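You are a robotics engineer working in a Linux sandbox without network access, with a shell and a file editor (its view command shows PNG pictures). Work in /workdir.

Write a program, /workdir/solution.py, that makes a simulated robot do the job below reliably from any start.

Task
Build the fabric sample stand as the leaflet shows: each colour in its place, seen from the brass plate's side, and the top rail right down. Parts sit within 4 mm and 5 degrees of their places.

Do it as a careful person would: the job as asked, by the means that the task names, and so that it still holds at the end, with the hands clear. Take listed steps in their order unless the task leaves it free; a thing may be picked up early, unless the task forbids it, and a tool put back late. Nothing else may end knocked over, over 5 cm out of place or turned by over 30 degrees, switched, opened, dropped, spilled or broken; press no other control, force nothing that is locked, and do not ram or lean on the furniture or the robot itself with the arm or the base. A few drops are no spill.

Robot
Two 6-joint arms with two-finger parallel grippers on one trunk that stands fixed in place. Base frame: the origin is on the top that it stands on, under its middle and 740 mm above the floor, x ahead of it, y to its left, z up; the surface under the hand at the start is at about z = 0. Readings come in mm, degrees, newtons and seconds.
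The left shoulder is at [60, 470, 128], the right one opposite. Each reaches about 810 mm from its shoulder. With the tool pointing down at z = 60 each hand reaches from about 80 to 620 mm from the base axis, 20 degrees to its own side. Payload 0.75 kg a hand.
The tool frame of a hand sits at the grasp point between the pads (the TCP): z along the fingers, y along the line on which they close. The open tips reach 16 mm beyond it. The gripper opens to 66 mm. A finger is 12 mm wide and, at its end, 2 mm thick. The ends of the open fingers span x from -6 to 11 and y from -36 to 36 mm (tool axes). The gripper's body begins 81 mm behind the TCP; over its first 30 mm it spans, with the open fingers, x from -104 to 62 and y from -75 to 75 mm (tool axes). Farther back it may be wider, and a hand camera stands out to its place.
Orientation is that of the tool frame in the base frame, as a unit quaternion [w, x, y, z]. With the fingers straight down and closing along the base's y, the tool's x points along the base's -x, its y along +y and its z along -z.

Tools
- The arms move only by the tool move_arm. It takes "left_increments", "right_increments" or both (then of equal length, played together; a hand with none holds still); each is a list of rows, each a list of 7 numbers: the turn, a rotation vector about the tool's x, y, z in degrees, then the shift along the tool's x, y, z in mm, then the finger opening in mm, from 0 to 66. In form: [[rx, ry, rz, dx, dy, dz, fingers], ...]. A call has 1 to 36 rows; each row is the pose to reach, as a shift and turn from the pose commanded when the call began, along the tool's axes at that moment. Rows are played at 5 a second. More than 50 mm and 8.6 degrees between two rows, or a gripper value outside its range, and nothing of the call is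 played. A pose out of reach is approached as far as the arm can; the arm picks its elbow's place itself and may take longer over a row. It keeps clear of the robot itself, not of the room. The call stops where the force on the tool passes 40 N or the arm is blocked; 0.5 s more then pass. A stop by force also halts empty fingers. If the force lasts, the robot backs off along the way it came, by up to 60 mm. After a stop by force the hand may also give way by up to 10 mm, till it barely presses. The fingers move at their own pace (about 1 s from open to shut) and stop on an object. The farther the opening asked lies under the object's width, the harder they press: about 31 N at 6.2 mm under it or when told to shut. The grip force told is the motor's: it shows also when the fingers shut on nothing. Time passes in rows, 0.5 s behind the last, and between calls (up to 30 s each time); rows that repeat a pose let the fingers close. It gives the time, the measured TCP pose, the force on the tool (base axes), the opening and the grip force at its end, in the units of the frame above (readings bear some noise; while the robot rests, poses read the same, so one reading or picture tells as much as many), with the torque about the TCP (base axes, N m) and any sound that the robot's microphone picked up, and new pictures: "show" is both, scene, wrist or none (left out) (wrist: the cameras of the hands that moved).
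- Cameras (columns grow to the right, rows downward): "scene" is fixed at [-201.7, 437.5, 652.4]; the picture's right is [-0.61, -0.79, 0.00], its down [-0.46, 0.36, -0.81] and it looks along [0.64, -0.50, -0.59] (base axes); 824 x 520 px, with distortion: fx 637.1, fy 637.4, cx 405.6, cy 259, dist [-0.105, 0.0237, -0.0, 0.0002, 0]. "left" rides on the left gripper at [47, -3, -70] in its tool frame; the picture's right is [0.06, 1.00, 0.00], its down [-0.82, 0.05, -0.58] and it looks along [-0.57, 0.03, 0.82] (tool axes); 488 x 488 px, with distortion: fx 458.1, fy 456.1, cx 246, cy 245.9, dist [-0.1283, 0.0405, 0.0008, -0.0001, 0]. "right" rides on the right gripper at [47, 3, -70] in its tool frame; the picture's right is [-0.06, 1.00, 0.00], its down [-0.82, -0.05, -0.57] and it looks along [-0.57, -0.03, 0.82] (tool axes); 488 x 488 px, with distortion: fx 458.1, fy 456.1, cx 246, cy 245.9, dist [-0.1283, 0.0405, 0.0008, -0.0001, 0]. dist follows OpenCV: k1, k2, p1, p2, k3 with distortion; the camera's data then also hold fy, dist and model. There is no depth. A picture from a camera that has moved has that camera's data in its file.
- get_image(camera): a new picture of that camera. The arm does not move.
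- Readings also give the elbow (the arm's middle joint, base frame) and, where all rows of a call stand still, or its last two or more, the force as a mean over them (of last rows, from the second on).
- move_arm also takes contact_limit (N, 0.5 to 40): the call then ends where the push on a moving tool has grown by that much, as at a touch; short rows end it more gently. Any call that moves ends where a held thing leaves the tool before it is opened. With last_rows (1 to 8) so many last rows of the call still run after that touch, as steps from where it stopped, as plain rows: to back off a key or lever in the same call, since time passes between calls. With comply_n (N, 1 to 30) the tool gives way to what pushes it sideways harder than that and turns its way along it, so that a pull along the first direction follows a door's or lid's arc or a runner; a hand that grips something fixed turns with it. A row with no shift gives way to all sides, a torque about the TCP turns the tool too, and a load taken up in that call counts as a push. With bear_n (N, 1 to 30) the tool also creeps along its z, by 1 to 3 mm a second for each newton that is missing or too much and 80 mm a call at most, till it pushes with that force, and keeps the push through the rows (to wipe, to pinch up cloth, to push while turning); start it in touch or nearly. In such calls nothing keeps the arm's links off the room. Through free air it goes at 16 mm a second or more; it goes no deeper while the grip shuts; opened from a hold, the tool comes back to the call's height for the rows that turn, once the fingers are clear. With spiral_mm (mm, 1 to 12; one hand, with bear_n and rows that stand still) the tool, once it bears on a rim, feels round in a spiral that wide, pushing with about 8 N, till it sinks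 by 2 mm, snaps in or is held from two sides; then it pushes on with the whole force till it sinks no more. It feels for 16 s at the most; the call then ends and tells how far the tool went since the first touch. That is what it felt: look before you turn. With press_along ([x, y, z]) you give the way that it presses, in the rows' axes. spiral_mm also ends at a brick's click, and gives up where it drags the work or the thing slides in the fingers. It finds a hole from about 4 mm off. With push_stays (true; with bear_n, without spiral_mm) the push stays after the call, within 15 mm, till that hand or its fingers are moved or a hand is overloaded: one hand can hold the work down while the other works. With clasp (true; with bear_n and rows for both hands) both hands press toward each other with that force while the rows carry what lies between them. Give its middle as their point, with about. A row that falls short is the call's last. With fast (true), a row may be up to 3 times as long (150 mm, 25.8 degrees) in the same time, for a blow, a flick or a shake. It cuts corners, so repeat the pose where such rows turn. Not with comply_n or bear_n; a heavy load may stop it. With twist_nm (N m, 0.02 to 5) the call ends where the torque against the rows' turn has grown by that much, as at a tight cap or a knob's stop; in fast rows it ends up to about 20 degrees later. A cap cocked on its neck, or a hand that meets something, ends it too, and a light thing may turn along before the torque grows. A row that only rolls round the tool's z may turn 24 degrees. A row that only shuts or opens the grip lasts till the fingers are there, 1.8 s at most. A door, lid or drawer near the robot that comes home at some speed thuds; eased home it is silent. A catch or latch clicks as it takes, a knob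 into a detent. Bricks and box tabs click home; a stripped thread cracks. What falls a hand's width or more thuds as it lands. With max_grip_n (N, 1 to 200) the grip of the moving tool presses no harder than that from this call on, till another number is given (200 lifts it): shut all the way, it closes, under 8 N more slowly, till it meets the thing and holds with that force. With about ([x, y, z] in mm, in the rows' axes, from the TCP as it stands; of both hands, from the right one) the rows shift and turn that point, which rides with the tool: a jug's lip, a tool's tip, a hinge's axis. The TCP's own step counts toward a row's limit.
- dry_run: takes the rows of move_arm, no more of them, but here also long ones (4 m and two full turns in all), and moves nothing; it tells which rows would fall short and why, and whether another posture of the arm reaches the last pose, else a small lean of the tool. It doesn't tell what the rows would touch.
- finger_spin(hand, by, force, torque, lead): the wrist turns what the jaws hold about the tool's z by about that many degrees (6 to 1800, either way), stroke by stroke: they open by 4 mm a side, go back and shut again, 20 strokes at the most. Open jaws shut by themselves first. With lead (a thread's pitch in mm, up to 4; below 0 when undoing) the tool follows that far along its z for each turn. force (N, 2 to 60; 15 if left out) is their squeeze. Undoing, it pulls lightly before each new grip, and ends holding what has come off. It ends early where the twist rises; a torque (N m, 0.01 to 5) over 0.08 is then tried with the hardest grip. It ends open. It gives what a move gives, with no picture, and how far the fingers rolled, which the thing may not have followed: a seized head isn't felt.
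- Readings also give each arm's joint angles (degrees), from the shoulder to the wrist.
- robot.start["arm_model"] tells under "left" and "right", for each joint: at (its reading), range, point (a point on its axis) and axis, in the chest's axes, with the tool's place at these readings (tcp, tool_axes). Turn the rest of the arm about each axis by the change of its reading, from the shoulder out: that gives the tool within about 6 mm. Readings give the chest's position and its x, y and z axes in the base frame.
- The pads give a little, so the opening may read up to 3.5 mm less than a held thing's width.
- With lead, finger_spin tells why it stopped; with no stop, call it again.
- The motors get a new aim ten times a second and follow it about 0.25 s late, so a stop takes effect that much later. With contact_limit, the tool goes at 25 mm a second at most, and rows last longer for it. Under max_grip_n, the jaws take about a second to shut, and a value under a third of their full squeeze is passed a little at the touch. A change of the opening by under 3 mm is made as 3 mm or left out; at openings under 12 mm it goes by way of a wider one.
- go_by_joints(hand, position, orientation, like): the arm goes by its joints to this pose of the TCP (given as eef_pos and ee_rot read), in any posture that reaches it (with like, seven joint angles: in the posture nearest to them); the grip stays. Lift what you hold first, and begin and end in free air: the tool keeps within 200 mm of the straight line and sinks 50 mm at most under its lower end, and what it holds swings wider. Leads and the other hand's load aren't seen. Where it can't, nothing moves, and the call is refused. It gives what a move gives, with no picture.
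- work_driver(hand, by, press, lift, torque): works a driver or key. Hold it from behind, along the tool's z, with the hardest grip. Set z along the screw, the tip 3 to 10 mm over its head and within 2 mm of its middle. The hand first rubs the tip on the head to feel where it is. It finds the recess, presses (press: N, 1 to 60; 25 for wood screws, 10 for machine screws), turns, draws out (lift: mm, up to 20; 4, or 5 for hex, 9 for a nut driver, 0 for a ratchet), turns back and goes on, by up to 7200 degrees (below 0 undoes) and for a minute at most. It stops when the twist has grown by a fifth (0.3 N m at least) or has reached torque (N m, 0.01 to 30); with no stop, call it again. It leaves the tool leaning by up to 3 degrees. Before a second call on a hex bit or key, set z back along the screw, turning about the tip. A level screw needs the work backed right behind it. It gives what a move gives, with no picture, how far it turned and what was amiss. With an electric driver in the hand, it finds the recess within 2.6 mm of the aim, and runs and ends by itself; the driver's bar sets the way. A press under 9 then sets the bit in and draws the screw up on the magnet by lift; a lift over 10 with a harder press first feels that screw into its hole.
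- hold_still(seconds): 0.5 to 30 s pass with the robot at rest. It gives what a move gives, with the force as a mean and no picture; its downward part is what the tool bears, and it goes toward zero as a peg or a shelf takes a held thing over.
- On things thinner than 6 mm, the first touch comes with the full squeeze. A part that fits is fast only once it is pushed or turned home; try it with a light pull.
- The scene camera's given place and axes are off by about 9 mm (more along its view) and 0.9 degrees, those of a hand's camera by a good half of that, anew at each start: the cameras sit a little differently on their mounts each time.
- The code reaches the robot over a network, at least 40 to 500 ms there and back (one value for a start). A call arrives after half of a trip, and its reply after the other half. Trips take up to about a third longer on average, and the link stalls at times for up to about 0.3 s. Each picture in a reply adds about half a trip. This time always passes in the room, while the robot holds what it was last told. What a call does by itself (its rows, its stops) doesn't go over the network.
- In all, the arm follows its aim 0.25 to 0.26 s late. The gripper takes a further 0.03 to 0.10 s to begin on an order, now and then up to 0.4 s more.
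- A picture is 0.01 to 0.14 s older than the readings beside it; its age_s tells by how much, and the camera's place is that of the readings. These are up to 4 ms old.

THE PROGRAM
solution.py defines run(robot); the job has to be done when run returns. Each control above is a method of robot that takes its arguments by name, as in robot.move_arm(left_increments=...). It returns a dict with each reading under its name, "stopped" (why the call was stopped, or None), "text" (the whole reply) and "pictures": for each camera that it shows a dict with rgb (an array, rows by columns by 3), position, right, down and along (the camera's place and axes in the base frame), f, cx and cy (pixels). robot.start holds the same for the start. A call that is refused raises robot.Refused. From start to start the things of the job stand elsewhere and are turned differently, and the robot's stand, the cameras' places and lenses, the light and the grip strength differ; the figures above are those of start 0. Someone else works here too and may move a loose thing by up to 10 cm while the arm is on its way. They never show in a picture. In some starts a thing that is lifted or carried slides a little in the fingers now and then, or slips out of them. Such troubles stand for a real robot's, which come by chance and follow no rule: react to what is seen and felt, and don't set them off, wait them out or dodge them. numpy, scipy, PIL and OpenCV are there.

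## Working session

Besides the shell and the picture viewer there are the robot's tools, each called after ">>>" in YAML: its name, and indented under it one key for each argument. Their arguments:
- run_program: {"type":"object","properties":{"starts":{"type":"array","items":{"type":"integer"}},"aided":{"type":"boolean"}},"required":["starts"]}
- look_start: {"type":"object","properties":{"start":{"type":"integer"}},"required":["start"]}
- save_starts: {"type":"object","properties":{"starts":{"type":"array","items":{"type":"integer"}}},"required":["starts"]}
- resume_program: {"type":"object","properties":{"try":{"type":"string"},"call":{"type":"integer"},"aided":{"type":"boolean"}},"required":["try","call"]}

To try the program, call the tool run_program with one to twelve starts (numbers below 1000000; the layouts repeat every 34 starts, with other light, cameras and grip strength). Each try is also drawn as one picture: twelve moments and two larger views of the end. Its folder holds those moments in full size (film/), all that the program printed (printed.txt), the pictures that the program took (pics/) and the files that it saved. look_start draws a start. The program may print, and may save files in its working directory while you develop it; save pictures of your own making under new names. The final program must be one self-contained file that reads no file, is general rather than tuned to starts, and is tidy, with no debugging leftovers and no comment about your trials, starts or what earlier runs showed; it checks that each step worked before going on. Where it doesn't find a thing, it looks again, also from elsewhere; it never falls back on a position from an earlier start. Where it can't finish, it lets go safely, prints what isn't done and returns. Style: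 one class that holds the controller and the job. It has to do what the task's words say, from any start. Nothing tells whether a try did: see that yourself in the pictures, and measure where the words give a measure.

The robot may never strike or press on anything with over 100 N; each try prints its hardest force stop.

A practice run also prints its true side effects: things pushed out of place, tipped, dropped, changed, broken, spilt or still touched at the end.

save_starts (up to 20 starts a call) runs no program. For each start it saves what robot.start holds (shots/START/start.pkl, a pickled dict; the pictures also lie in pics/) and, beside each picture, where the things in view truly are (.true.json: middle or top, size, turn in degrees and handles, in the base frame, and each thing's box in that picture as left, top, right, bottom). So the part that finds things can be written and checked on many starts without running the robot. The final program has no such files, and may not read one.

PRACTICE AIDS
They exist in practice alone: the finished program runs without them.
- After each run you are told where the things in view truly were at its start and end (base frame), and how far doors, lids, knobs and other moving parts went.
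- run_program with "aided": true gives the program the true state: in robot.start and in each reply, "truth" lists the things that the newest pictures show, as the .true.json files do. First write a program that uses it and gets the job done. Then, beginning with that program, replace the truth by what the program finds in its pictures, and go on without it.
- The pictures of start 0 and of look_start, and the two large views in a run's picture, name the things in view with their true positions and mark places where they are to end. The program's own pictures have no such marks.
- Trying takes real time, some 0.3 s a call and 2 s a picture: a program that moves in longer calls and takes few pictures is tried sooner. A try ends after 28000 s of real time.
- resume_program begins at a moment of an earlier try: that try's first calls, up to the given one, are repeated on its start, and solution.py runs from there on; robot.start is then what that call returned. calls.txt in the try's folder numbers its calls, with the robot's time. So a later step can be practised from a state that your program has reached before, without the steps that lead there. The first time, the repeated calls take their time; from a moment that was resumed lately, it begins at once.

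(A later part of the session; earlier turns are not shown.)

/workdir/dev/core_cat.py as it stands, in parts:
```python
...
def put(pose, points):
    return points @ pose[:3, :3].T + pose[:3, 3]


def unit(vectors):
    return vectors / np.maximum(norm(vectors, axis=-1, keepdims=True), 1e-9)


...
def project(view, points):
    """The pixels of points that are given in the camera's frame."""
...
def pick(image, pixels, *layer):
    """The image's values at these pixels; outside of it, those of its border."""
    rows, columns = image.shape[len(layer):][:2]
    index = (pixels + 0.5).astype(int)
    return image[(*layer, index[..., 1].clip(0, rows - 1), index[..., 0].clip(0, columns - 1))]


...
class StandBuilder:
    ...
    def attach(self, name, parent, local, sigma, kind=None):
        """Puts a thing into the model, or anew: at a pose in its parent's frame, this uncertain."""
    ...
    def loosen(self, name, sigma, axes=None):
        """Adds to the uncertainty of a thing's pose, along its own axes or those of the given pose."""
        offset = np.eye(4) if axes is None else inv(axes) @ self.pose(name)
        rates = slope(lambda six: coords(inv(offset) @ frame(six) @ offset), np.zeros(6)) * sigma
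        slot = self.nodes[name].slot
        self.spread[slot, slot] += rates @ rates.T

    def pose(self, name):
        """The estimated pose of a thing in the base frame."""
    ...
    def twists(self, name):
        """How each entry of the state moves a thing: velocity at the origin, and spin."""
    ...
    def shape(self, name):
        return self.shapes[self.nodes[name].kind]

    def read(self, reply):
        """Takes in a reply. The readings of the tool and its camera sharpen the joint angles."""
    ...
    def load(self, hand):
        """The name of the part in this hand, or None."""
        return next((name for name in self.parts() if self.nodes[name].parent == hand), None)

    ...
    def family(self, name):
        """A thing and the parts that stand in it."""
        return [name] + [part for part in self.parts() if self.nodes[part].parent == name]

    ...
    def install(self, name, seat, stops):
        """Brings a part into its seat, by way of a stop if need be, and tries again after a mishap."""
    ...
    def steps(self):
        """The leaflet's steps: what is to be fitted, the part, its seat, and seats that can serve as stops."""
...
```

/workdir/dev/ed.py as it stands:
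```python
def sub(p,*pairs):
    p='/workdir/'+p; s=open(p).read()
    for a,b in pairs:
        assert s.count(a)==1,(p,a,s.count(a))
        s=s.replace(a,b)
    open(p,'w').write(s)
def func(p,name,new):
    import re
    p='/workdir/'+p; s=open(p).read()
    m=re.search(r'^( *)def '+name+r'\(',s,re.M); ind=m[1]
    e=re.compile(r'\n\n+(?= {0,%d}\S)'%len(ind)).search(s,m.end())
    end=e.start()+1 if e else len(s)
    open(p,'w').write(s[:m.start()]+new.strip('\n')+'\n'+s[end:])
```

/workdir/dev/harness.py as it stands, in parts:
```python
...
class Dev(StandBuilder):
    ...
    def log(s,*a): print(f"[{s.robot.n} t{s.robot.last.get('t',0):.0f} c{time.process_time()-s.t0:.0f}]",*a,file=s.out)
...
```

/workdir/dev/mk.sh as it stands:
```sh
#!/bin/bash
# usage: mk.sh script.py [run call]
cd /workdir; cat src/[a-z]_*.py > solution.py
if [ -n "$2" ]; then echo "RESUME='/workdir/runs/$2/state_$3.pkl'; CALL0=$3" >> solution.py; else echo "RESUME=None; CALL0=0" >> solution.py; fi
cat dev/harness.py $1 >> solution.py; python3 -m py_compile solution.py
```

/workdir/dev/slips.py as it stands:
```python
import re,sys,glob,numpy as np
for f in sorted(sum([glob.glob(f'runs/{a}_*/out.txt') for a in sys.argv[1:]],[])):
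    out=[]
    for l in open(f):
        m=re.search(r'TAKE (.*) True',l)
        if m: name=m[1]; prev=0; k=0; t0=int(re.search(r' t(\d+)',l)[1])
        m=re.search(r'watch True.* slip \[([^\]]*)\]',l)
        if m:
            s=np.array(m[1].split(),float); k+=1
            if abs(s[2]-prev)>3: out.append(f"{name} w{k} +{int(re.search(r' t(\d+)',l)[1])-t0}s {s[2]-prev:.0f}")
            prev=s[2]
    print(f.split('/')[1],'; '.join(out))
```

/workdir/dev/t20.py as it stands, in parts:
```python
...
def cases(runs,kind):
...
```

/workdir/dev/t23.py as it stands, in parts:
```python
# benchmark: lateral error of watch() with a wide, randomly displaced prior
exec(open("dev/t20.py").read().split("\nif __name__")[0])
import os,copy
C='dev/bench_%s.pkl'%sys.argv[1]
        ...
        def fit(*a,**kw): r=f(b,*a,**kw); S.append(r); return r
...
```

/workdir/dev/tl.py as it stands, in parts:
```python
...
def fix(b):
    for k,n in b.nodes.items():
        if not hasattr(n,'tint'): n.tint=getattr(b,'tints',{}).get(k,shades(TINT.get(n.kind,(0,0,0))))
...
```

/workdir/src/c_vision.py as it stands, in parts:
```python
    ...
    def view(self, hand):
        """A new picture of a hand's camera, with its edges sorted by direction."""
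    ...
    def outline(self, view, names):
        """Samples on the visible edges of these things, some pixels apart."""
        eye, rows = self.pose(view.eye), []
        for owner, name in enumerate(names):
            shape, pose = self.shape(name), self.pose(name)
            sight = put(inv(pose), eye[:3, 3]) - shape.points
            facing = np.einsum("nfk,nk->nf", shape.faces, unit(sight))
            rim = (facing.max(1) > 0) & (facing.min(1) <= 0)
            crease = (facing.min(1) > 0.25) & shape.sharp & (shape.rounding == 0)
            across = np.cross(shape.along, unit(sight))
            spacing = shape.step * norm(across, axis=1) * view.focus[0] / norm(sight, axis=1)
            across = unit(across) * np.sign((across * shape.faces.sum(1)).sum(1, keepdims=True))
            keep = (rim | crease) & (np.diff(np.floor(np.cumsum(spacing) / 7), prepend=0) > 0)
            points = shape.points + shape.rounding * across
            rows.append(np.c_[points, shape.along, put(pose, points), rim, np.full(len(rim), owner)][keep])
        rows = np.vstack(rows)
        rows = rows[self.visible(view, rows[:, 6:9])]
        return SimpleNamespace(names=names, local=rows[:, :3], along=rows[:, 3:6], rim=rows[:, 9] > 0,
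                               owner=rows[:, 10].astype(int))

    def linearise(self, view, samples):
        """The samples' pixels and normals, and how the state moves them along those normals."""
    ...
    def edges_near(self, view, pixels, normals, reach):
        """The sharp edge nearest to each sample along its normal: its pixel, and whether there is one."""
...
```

```bash
cd /workdir && cp -r src dev/src_v3 && python3 - <<'E'
exec(open('dev/ed.py').read())
sub('src/c_vision.py',('''            crease = (facing.min(1) > 0.25) & shape.sharp & (shape.rounding == 0)
''','''            crease = (facing.min(1) > 0.25) & shape.sharp
'''),('''            points = shape.points + shape.rounding * across
''','''            points = shape.points + shape.rounding * np.where(rim[:, None], across, unit(shape.faces.sum(1)))
'''))
E
cat > dev/t24.py <<'E'
exec(open("dev/t20.py").read().split("\nif __name__")[0])
R=collections.defaultdict(list)
for run,n,name,hand,hd,tr,yaw in cases(['024','022'],'tile'):
    b,h,v,rgb=load(run,n); fix(b); B=b.pose('base'); base=np.array([round((B[0,3]-285)/50)*50+285,round(B[1,3]/50)*50,0])
    b.loosen(h+' posture',(1,1,1,.15,.15,.15)); b.fit(v,b.family('base'))
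    c=(b.shape(name).low+b.shape(name).high)/2
    P=b.pose(name); P[:3,3]+=put(b.pose('base'),tr-base)-put(P,c)
    b.attach(name,None,P,(1,1,1,1,1,1.5)); sh=b.shape(name); keep=sh.sharp; sh.sharp=keep&False; s=b.fit(v,[name])[name]; sh.sharp=keep
    S=b.outline(v,[name]); P,px,nn,_=b.linearise(v,S); t,f=b.edges_near(v,px,nn,5)
    cpx=project(v,put(inv(b.pose(v.eye))@b.pose(name),c)); out=((t-px)*nn).sum(1)*np.sign(((px-cpx)*nn).sum(1))*norm(P-b.pose(v.eye)[:3,3],axis=1)/458
    for k,m in (('side',~S.rim&(np.abs(S.along[:,2])>.9)),('top',~S.rim&(np.abs(S.along[:,1])>.9))):
        if m.sum()>2: R[k,abs(hd)>38].append((f[m].mean(),np.median(out[m&f]) if (m&f).any() else np.nan))
for k,v in R.items(): a=np.array(v); print(k,len(a),'found',a[:,0].mean(),'offset mm',np.nanmean(a[:,1]),np.nanstd(a[:,1]),a[:,1].round(1))
E
export OMP_NUM_THREADS=1 OPENBLAS_NUM_THREADS=1
(python3 dev/t24.py > dev/o1.txt 2>&1) & python3 dev/t23.py tile; wait; cat dev/o1.txt
```

```text
022_start17 109 right tile 0 -19.0 lat [ 0.  -0.   1.2 -0.3] up [ 0.  -0.1  2.5 -0.3] share [0.67 0.62 0.   0.92]
024_start20 74 left tile 0 58.0 lat [ 1.   1.1  1.  -2.5] up [0.1 0.  0.  4.1] share [0.94 1.   0.91 0.  ]
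024_start20 81 right tile 3 -58.0 lat [-1.3 -1.1  0.9 -1. ] up [-0.  -0.1  0.5  0. ] share [0.7  0.94 0.   1.  ]
024_start20 88 left tile 3 58.0 lat [ 1.2  1.2 -3.1  1.4] up [-0.2 -0.1  3.7 -0.1] share [1.   0.97 0.   0.97]
024_start23 101 right tile 0 -58.0 lat [-0.2 -0.3 -0.   4.8] up [-0.4 -0.3 -0.5 -1.6] share [0.91 0.75 1.   0.  ]
024_start24 73 left tile 0 32.0 lat [-0.3 -0.2 -0.5  1.6] up [-0.6 -0.5 -0.4 -3.1] share [0.95 0.92 0.6  0.  ]
024_start24 108 right tile 0 -58.0 lat [-0.1  0.3  2.7  0. ] up [ 0.  -0.2 -2.3 -0.1] share [0.61 1.   0.   0.69]
024_start25 63 right tile 1 -20.0 lat [-1.8 -1.8 -1.8 -1.8] up [-0.2 -0.2 -0.2 -0.2] share [0.77 0.79 0.79 0.82]
024_start25 87 right tile 3 -58.0 lat [ 0.4 -0.2 -0.  -0.1] up [ 0.   0.  -0.2 -0.2] share [0.   0.94 1.   0.97]
024_start25 108 right tile 0 -58.0 lat [0.4 0.5 0.5 1.1] up [0.3 0.2 0.2 2. ] share [1.   0.97 1.   0.  ]
025_start28 2 right tile 1 -19.0 lat [-2.6 -2.7 -2.7 -2.3] up [0.5 0.6 0.6 0.8] share [0.83 0.77 0.64 0.7 ]
400 failed 9 bad 8 std [0.55 0.41] good shares pct [0.61 0.66 0.7  0.84] 92s
('top', False) 12 found 1.0 offset mm 0.5662445778032539 0.19245222811442883 [0.5 0.3 0.9 0.6 0.7 0.9 0.6 0.4 0.3 0.6 0.5 0.5]
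('side', True) 52 found 1.0 offset mm -0.7106750639011069 0.7961971495557832 [-1.3 -1.1 -1.1 -1.2 -1.2  0.9  0.9 -1.2  0.9 -1.2 -1.2 -1.2 -1.2 -1.1 -1.3 -1.1  0.9 -1.2  0.7 -1.3 -0.8 -0.8 -1.  -0.9 -0.8 -1.  -1.1 -1.   1.2 -1.2 -1.2 -0.7 -1.3 -1.3 -1.2 -1.  -1.4  0.7  1.2
 -1.1 -0.   0.9 -1.1 -1.  -1.1 -0.8 -1.2 -1.2  0.3 -0.9 -1.3 -0.9]
('top', True) 25 found 1.0 offset mm 0.6457302372014135 0.14534687282994782 [0.6 0.5 1.  0.7 0.6 0.7 0.9 0.6 0.5 0.6 0.8 0.6 0.6 0.6 0.5 0.6 0.7 0.7 0.7 0.5 0.7 0.6 1.  0.5 0.4]
('side', False) 20 found 1.0 offset mm 0.759683306104722 0.5461888026530288 [ 1.1  1.2  0.9  0.6  0.8  0.8  0.6  1.4  1.2  1.4  0.7  0.7 -1.2  1.   0.4  0.6  0.3  0.6  1.1  1.2]
```

```bash
cd /workdir && cp dev/src_v3/c_vision.py src/ && python3 - <<'E'
exec(open('dev/ed.py').read())
func('src/c_vision.py','snap','''
    def guesses(self, view, samples):
        """Different states that bring the model near to the picture's edges, by random searches in its uncertainty."""
        points, _, normals, rates = self.linearise(view, samples)
        doubt = math.sqrt(np.percentile(((rates @ self.spread) * rates).sum(1), 80))
        if doubt < 2.5:
            yield self.state
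            return
        moves = self.twists(samples.names[0]) - self.twists(view.eye)
        values, vectors = np.linalg.eigh(moves @ self.spread @ moves.T)
        roots = np.sqrt(np.maximum(values, 1e-12))
        prior, modes, changes = self.state, (vectors * roots).T, self.spread @ moves.T @ (vectors / roots)
        some = slice(None, None, len(points) // 150 + 1)
        back = inv(self.pose(view.eye))
        flows = (modes[:, None, :3] + np.cross(modes[:, None, 3:], points[some])) @ back[:3, :3].T
        points, normals, taken = put(back, points[some]), normals[some], []
        layers = np.round(np.arctan2(normals[:, 1], normals[:, 0]) * 8 / np.pi).astype(int) % 8
        for _ in range(3):
            tries = self.random.normal(0, 1.2, (4000, 6))
            for cap in np.geomspace(np.clip(doubt / 2, 4, 12), 2.5, 6):
                pixels = project(view, points + np.tensordot(tries, flows, 1))
                cost = np.minimum(pick(view.gaps, pixels, layers) / cap, 1).mean(1) + 0.004 * (tries ** 2).sum(1)
                cost += sum((((pixels - earlier) * normals).sum(-1) ** 2).mean(1) < 5 for earlier in taken)
                best = tries[np.argsort(cost)[:40]]
                a, b, c = best[self.random.integers(40, size=(3, 800))]
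                tries = np.vstack([best, a + (b - c) * self.random.uniform(0.1, 0.6, (800, 1))])
            taken.append(pixels[cost.argmin()])
            yield prior + changes @ best[0]
''')
func('src/c_vision.py','fit','''
    def refine(self, view, samples, prior):
        """Moves the state onto the nearest edges. Returns its new uncertainty, and which samples lie on an edge."""
        for reach in (6, 4, 3, 2):
            points, pixels, normals, rates = self.linearise(view, samples)
            targets, found = self.edges_near(view, pixels, normals, reach)
            noise = np.hypot(1, 0.25 * view.focus[0] / norm(points - self.pose(view.eye)[:3, 3], axis=1))
            noise[points[:, 2] < 1.5] *= 4
            start, gaps, rates = self.state, ((targets - pixels) * normals).sum(1) / noise, rates / noise[:, None]
            for _ in range(3):
                misses = gaps - rates @ (self.state - start)
                weighted = rates.T * (found / (1 + (2.5 * misses / reach) ** 2) ** 2)
                gain = np.linalg.solve(np.eye(len(prior)) + self.spread @ weighted @ rates, self.spread)
                self.state = prior + gain @ (weighted @ (gaps + rates @ (start - prior)))
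        return (gain + gain.T) / 2, found & (np.abs(gaps - rates @ (self.state - start)) < 0.9)

    def fit(self, view, names, least=0.5):
        """Updates the model from a picture of these things; tells for each the share of its outline found.

        The update is dropped if less than the least share of all their outlines is found.
        """
        prior, samples = self.state, self.outline(view, names)
        best = prior, self.spread, dict.fromkeys(names, 0.0)
        for self.state in self.guesses(view, samples) if len(samples.owner) >= 12 else ():
            samples = self.outline(view, names)
            if samples.rim.sum() < 8:
                continue
            spread, good = self.refine(view, samples, prior)
            if good[samples.rim].mean() > least:
                least = good[samples.rim].mean() + 0.04
                rims = [samples.rim & (samples.owner == owner) for owner in range(len(names))]
                best = self.state, spread, {name: good[rim].sum() / max(rim.sum(), 8) for name, rim in zip(names, rims)}
            if least > 0.94:
                break
        self.state, self.spread, shares = best
        return shares
''')
E
export OMP_NUM_THREADS=1 OPENBLAS_NUM_THREADS=1
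(python3 dev/t23.py post > dev/o1.txt 2>&1) & python3 dev/t23.py tile; wait; cat dev/o1.txt
```

```text
400 failed 0 bad 0 std [0.51 0.41] good shares pct [0.82 0.86 0.91 0.95] 103s
022_start17 57 post 0 28.0 lat [ 0.1  0.2 -0.1  0. ] up [20.7 20.6  0.9  0.9] share [0.91 0.94 1.   0.98]
024_start23 30 post 3 12.0 lat [0.3 0.3 0.2 0.3] up [ 0.9  1.2 -4.7  1.5] share [0.94 0.95 0.94 0.95]
024_start24 24 post 4 10.0 lat [0.1 0.1 0.1 0.1] up [1.1 1.  2.  1.2] share [0.97 0.97 0.93 0.94]
024_start24 41 post 2 58.0 lat [-0.4 -0.4 -0.4 -0.5] up [ 0.7  0.3 -3.5  0.9] share [1.   1.   0.97 1.  ]
024_start25 30 post 3 10.0 lat [0.6 0.6 0.7 0.6] up [0.4 0.2 1.8 1.3] share [0.96 0.95 0.92 0.92]
024_start25 44 post 1 25.0 lat [-0.3 -0.3 -0.3 -0.3] up [1.1 1.8 1.  1.4] share [0.92 0.97 0.93 0.95]
024_start25 56 post 0 12.0 lat [-0.4  0.1 -0.3 -0.4] up [2.3 1.9 2.3 2.4] share [0.91 0.93 0.91 0.93]
024_start28 23 post 4 10.0 lat [0.2 0.1 0.1 0.3] up [1.1 0.2 0.4 1.6] share [0.99 0.99 0.99 0.97]
396 failed 0 bad 12 std [0.45 0.39] good shares pct [0.9  0.92 0.93 0.95] 141s
```

```bash
cd /workdir && grep -n -B6 -A22 "fit 57 r {'post 0'" runs/022_start17/out.txt | grep -v "'base'" | cut -c1-250; python3 dev/slips.py 020 021 022 024 2>&1 | tail -30
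```

```text
169-[207 t531 c51] fit 56 l {'post rack': 0.0, 'post 0': 0.92} [-0.3  0.7  0.2  0.  -0.   0.2]
170-[209 t535 c51]   trim 0 [0.2 0.1 0.3] [-0.1 -0.2  0.1]
171-[210 t537 c51]   trim 0 [-0.3  0.4 -0.7] [-0.1  0.1  0. ]
172-[212 t542 c51] TAKE post 0 True 20.7 [ 0.   0.9  0.6  0.1  0.  -0. ]
173-[213 t544 c51] DROP post 0 0.22 [538. 127.  55.   0.   0.  16.]
175:[218 t559 c53] fit 57 r {'post 0': 0.99} [ -0.9  -2.3 -26.   -0.2   0.5  -0.6]
176-[218 t559 c53]   watch True hd 28 rel [ 0.8 -3.8 24.1 -0.5 -0.1 -0.5] slip [ -0.8  -1.9 -24.5  -0.2   0.4  -0.5] est [337.9  82.6 109.1] [-0.6 -0.1 -0.8] true ([337.0, 84.0, 107.0], -91.0, 1)
177-[219 t560 c54] fit 58 l {'post 0': 0.94} [ 0.7  1.5 -2.6  0.2 -0.4 -0.1]
178-[220 t561 c54]   slid [-0.7 -0.9 26.8  0.1  0.2 -0.2] [-0.5, -2.5, -9.5] 20.7
179-[221 t563 c54]   trim 1 [ 0.6 -0.4  6.4  0.7 -0.4  6.4] [ 0.1 -0.1 -0.3]
181-[222 t564 c54] fit 59 r {'post 0': 0.99} [-0.2  0.  -0.  -0.   0.1  0. ]
182-[222 t564 c54]   watch True hd 28 rel [ 0.8 -0.6 27.6  0.1  0.  -0.3] slip [ -0.2  -0.4 -27.2   0.1   0.   -0.5] est [337.9  85.  112.5] [ 0.1  0.  -0.6] true ([336.0, 86.0, 111.0], -91.0, 0)
184-[224 t570 c54] fit 60 r {'post 0': 0.95} [ 0.2  0.1 -0.2  0.   0.  -0. ]
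185-[224 t570 c54]   watch True hd 58 rel [ 2.2 -1.  28.7  0.  -0.1 -0.3] slip [ -0.2  -0.4 -27.2   0.1   0.1  -0.5] est [339.2  84.7 113.6] [ 0.  -0.1 -0.5] true ([337.0, 86.0, 112.0], -91.0, 0)
186-[225 t572 c54]   trim 1 [ 1.5 -1.1  7.   1.5 -1.1  7. ] [ 0.   0.1 -0.1]
188-[226 t572 c55] fit 61 r {'post 0': 0.98} [ 0.2  0.1 -0.2  0.  -0.   0. ]
189-[226 t572 c55]   watch True hd 58 rel [ 1.4 -0.9 27.6  0.1  0.1 -0.2] slip [ -0.2  -0.3 -27.3   0.1   0.   -0.5] est [338.6  84.7 112.4] [ 0.1  0.1 -0.4] true ([337.0, 86.0, 111.0], -90.0, 0)
190-[226 t572 c55]   trim 0 [ 1.3 -0.9  6.5  1.4 -0.9  6.6] [ 0.1  0.1 -0.2]
191-[227 t575 c55]   slid [-0.5  0.9 14.7  1.2  1.3 -0. ] dip 12.6 [ 0.04  1.58 -0.01 -0.11 -0.05  0.23] [-5.6, 6.1, -0.1]
192-[228 t577 c55]   slid [-1.2  1.8  9.3  1.7  1.7 -0. ] dip 6.6 [-0.01  0.68 -0.03 -0.02  0.01 -0.  ] [-1.6, 2.6, 3.3]
193-[229 t580 c55]   slid [ 0.4 -1.5  1.5 -0.3 -0.1 -0.1] [11.6, -11.3, 4.4] 20.7
195-[233 t593 c58] CONFIRM post 0 True base est [337.2  85.2  85.5] [ 0.2  0.1 -0.5] true ([335.0, 86.0, 85.0], -90.0, 0)
196-[233 t593 c58] LEAVE post 0 True [-0.1 -0.3  0.6  0.2  0.1 -0.3] est [337.2  85.2  85.5] [ 0.2  0.1 -0.5] true ([335.0, 86.0, 85.0], -90.0, 0)
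197-[233 t593 c58] INSTALL post 0 True
020_start11 
021_start7 
022_start15 
022_start16 
022_start17 post 0 w1 +17s -24; rail w2 +28s 5
022_start18 post 2 w1 +16s -5
024_start20 
024_start23 post 3 w1 +13s -6
024_start24 
024_start25 
024_start27 
024_start28 
```

```bash
cd /workdir && python3 - <<'E'
exec(open('dev/ed.py').read())
sub('src/c_vision.py',('''        for self.state in self.guesses(view, samples) if len(samples.owner) >= 12 else ():
            samples = self.outline(view, names)
''','''        for guess in self.guesses(view, samples) if len(samples.owner) >= 12 else ():
            self.state = guess
            samples = self.outline(view, names)
'''))
E
cat > dev/s9.py <<'E'
def script(b):
    global ATTEMPTS
    A=ATTEMPTS; k=0
    for step in b.steps()[:7]:
        x=((-2,3),(2,3),(-2,-3),(2,-3),(-2,3),(2,-3),(0,3.5))[k]; k+=1
        ATTEMPTS=((10,58,*x),)+A; b.log('ASIDE',x)
        if not b.install(*step[1:]): break
E
dev/mk.sh dev/s9.py 024_start28 203
```

```text
(no output)
```

>>> resume_program:
  try: "024_start28"
  call: 203
  aided: true

```text
start 28: the program ran to its end; ended at 1379 s after 317 calls; force stops 0; side effects: none; picture: runs/026_start28/film.png
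truly, at the start (base frame, mm): grooved post middle [475.0, 321.0, 81.0], turned -74.0 degrees; grooved post middle [488.0, 275.0, 81.0], turned -74.0 degrees; grooved post middle [502.0, 229.0, 81.0], turned -74.0 degrees; grooved post middle [515.0, 183.0, 81.0], turned -74.0 degrees; grooved post middle [529.0, 137.0, 81.0], turned -74.0 degrees; fabric tile middle [277.0, -304.0, 34.0], turned -82.0 degrees; fabric tile middle [272.0, 238.0, 34.0], turned -100.0 degrees; fabric tile middle [178.0, 255.0, 34.0], turned -100.0 degrees; fabric tile middle [372.0, -291.0, 34.0], turned -82.0 degrees; fabric tile middle [319.0, 230.0, 34.0], turned -100.0 degrees; fabric tile middle [325.0, -298.0, 34.0], turned -82.0 degrees; fabric tile middle [229.0, -310.0, 34.0], turned -82.0 degrees; fabric tile middle [225.0, 247.0, 34.0], turned -100.0 degrees; top rail middle [446.0, -263.0, 10.0], turned -94.0 degrees; tile holder middle [301.0, -301.0, 10.0], turned -82.0 degrees; tile holder middle [249.0, 242.0, 10.0], turned -100.0 degrees
truly, at the end (base frame, mm): grooved post middle [335.0, -186.0, 85.0], turned -90.0 degrees; grooved post middle [335.0, -118.0, 85.0], turned -90.0 degrees; grooved post middle [335.0, -50.0, 85.0], turned -90.0 degrees; grooved post middle [335.0, 18.0, 85.0], turned -90.0 degrees; grooved post middle [335.0, 87.0, 85.0], turned -90.0 degrees; fabric tile middle [335.0, 53.0, 62.0], turned -90.0 degrees; fabric tile middle [335.0, -15.0, 62.0], turned -90.0 degrees; fabric tile middle [335.0, -84.0, 62.0], turned -90.0 degrees; fabric tile middle [335.0, -151.0, 62.0], turned -90.0 degrees; fabric tile middle [335.0, 54.0, 119.0], turned -90.0 degrees; fabric tile middle [336.0, -15.0, 119.0], turned -90.0 degrees; fabric tile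 middle [335.0, -83.0, 119.0], turned -90.0 degrees; fabric tile middle [225.0, 247.0, 34.0], turned -100.0 degrees; top rail middle [446.0, -263.0, 10.0], turned -94.0 degrees; sample stand base middle [335.0, -50.0, 17.0], turned -90.0 degrees; tile holder middle [249.0, 242.0, 10.0], turned -100.0 degrees
```

```bash
cd /workdir && grep -E "ASIDE|SPLAY|dip|LEAVE|Trace|Error" runs/026_start28/out.txt | cut -c1-250 | sed -E 's/slip \[[^]]*\] //'
```

```text
[203 t547 c0] ASIDE (-2, 3)
[234 t626 c6]   slid [ -1.7   3.  115.9  -0.9   0.4   0.6] dip 12.4 [-0.    1.38 -0.12  0.08  0.19 -0.25] [-7.6, -13.2, -2.9]
[235 t628 c6]   slid [ -1.1   2.9 109.9  -1.5   0.6   0.6] dip 5.9 [-0.    0.59 -0.03 -0.15  0.    0.03] [-6.3, -9.3, -0.7]
[238 t641 c11]   SPLAY 7 5.0 [(335.0, -186.0), (335.0, -118.0), (335.0, -50.0), (334.0, 17.0), (333.0, 87.0)] est [331.4  56.7 141.1] [ 0.1  0.1 -0.2] true ([332.0, 55.0, 140.0], -90.0, 0)
[256 t678 c14]   slid [  1.    1.2 120.2  -0.6   0.6   0.1] dip 13.4 [-0.06  1.16 -0.23  0.16  0.07 -0.09] [-3.5, -4.7, 1.5]
[257 t681 c14]   slid [  1.3   2.2 112.   -1.2   0.9   0.2] dip 10.1 [ 0.02  0.95 -0.23  0.03  0.06 -0.15] [-6.1, -11.5, -1.5]
[260 t693 c18]   SPLAY 13 1.8 [(335.0, -186.0), (335.0, -118.0), (335.0, -50.0), (334.0, 18.0), (334.0, 86.0)] est [333.   54.9 142.7] [0.5 0.1 0. ] true ([333.0, 53.0, 142.0], -90.0, 1)
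[264 t702 c20] LEAVE right tile 1 True [-0.  -0.   0.5  0.   0.1 -0.1] est [334.4  54.3  63.1] [ 0.   0.1 -0.3] true ([335.0, 52.0, 62.0], -90.0, 0)
[264 t702 c20] ASIDE (2, 3)
[289 t773 c25]   slid [  1.8   1.7 116.4   1.5   0.8  -0.4] dip 13.7 [ 0.12  1.46  0.06 -0.03 -0.18 -0.06] [-5.6, 7.6, -1.4]
[290 t775 c25]   slid [  2.7   0.6 110.7   1.8   1.   -0.3] dip 6.3 [ 0.02  0.62  0.02 -0.02 -0.33 -0.01] [-4.7, 6.0, -0.2]
[293 t787 c29]   SPLAY 20 3.0 [(335.0, -186.0), (335.0, -118.0), (335.0, -50.0), (336.0, 20.0), (335.0, 87.0)] est [336.4 -11.1 136.7] [-0.2 -0.1  0.1] true ([337.0, -13.0, 136.0], -89.0, 0)
[297 t798 c32] LEAVE left tile 2 True [ 0.2 -0.1  0.6  0.1 -0.1  0. ] est [334.4 -13.9  63.2] [ 0.  -0.1 -0.2] true ([335.0, -16.0, 62.0], -90.0, 0)
[297 t798 c32] ASIDE (-2, -3)
[329 t881 c37]   slid [ -2.   -2.5 114.9   1.4   0.8  -0. ] dip 13.5 [ 0.07  1.31  0.18 -0.24 -0.03  0.27] [-5.2, 7.4, 0.1]
[330 t883 c37]   slid [ -2.2  -2.8 110.    1.8   1.1  -0. ] dip 4.9 [ 0.04  0.45  0.03 -0.02 -0.04  0.03] [-4.9, 8.4, 0.8]
[333 t896 c41]   SPLAY 28 6.6 [(335.0, -186.0), (333.0, -119.0), (334.0, -49.0), (335.0, 18.0), (335.0, 86.0)] est [331.  -84.3 141.8] [-0.1  0.2 -0.3] true ([332.0, -86.0, 141.0], -90.0, 0)
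[353 t937 c44]   slid [  0.5  -1.  117.6   0.8   0.7   0. ] dip 13.4 [ 0.05  1.05  0.36  0.07 -0.53 -0.32] [-5.4, 8.6, -1.5]
[354 t939 c44]   slid [  1.   -2.2 111.7   1.    0.9   0.1] dip 7.6 [ 0.03  0.61 -0.01  0.07 -0.29 -0.07] [-5.5, 7.9, -1.4]
[357 t952 c48]   SPLAY 34 0.9 [(335.0, -186.0), (335.0, -118.0), (335.0, -50.0), (335.0, 18.0), (335.0, 86.0)] est [334.4 -82.4 140.7] [-0.3  0.1  0.1] true ([335.0, -84.0, 140.0], -89.0, 0)
[361 t961 c49] LEAVE left tile 0 True [-0.   0.   0.2  0.   0.1 -0.1] est [333.9 -81.7  62.8] [ 0.   0.1 -0.3] true ([335.0, -84.0, 62.0], -90.0, 0)
[361 t961 c49] ASIDE (2, -3)
[384 t1020 c54]   slid [  2.4  -1.7 116.9  -0.8   1.3   0. ] dip 12.4 [ 0.03  1.63  0.12 -0.02 -0.33  0.11] [-2.8, -4.5, 0.9]
[385 t1022 c54]   slid [  3.   -1.  111.5  -1.2   1.7   0. ] dip 6.8 [ 0.    0.72  0.02  0.01 -0.18 -0.02] [-1.6, -2.2, 2.7]
[388 t1032 c55]   SPLAY 42 1.1 [(335.0, -187.0), (335.0, -118.0), (335.0, -50.0), (335.0, 18.0), (335.0, 86.0)] est [ 335.8 -152.3  116.4] [-0.   0.  -0.2] true ([336.0, -153.0, 117.0], -90.0, 0)
[392 t1043 c58] LEAVE right tile 3 True [ 0.   0.   0.2 -0.   0.2 -0. ] est [ 334.  -149.6   62.8] [-0.   0.2 -0.2] true ([335.0, -151.0, 62.0], -90.0, 0)
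[392 t1043 c58] ASIDE (-2, 3)
[417 t1106 c64]   slid [-1.3  2.2 59.   1.3  1.   0. ] dip 11.1 [-0.01  1.24  0.29  0.07 -0.38  0.03] [-6.1, 8.2, -2.1]
[418 t1108 c64]   slid [-0.2  0.3 50.5  1.7  1.3  0.1] dip 6.0 [ 0.02  1.    0.    0.03 -0.44 -0.01] [-7.5, 10.1, -3.4]
[421 t1118 c66]   SPLAY 50 2.6 [(335.0, -186.0), (335.0, -118.0), (335.0, -50.0), (334.0, 18.0), (334.0, 87.0)] est [333.1  56.4 124. ] [-0.4 -0.4 -0.1] true ([333.0, 54.0, 123.0], -90.0, 1)
[425 t1132 c71] LEAVE left tile 3 True [-0.1  0.   0.7  0.  -0.   0.2] est [334.5  54.4 120.1] [-0. -0.  0.] true ([335.0, 53.0, 119.0], -90.0, 0)
[425 t1132 c71] ASIDE (2, -3)
[454 t1204 c76]   slid [ 2.6 -2.7 61.1 -1.3  1.   0.1] dip 12.7 [ 0.02  1.32 -0.11 -0.01  0.04 -0.04] [-9.4, -14.7, -6.2]
[455 t1206 c76]   slid [ 2.7 -2.4 55.2 -1.8  1.3  0.1] dip 8.0 [ 0.    0.69 -0.09  0.01  0.05 -0.02] [-5.3, -6.7, 0.4]
[458 t1220 c80]   SPLAY 58 1.5 [(335.0, -186.0), (335.0, -118.0), (335.0, -51.0), (335.0, 18.0), (335.0, 87.0)] est [335.4 -15.2 131.6] [ 0.3  0.2 -0.3] true ([336.0, -17.0, 131.0], -90.0, 0)
[462 t1234 c83] LEAVE right tile 2 True [ 0.2 -0.   1.   0.   0.2 -0.4] est [334.6 -13.6 120.4] [ 0.   0.2 -0.6] true ([335.0, -17.0, 119.0], -91.0, 0)
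[462 t1234 c83] ASIDE (0, 3.5)
[487 t1294 c88]   slid [-0.2  3.6 57.7 -1.2  0.5  0.1] dip 12.6 [ 0.09  1.83 -0.08 -0.03  0.11 -0.02] [-7.5, -12.1, -4.0]
[488 t1295 c88]   slid [ 0.1  4.1 52.2 -1.7  1.   0.1] dip 4.7 [-0.01  0.7  -0.06  0.05 -0.01  0.02] [-6.9, -10.4, -2.9]
[491 t1306 c91]   SPLAY 66 4.8 [(335.0, -186.0), (335.0, -118.0), (335.0, -48.0), (335.0, 20.0), (335.0, 88.0)] est [335.  -78.1 122.4] [ 0.2 -0.2 -0.3] true ([336.0, -81.0, 121.0], -90.0, 0)
[511 t1346 c93]   slid [ 0.8  0.2 60.6 -1.   0.7  0. ] dip 12.1 [-0.05  1.36  0.04  0.04 -0.07  0.07] [-0.2, 0.3, 4.7]
[512 t1348 c93]   slid [ 1.2  0.6 51.7 -1.9  1.3  0.1] dip 7.6 [ 0.02  1.09 -0.01 -0.04 -0.04 -0.05] [-8.1, -11.8, -4.6]
[515 t1360 c96]   SPLAY 72 1.1 [(335.0, -186.0), (335.0, -118.0), (335.0, -50.0), (335.0, 18.0), (335.0, 87.0)] est [333.8 -81.7 119.7] [ 0.3 -0.1 -0.5] true ([334.0, -83.0, 119.0], -90.0, 0)
[520 t1379 c99] LEAVE right tile 0 True [-0.4 -0.   0.   0.   0.1 -0.3] est [333.8 -81.6 119.5] [-0.   0.1 -0.4] true ([335.0, -83.0, 119.0], -90.0, 0)
```

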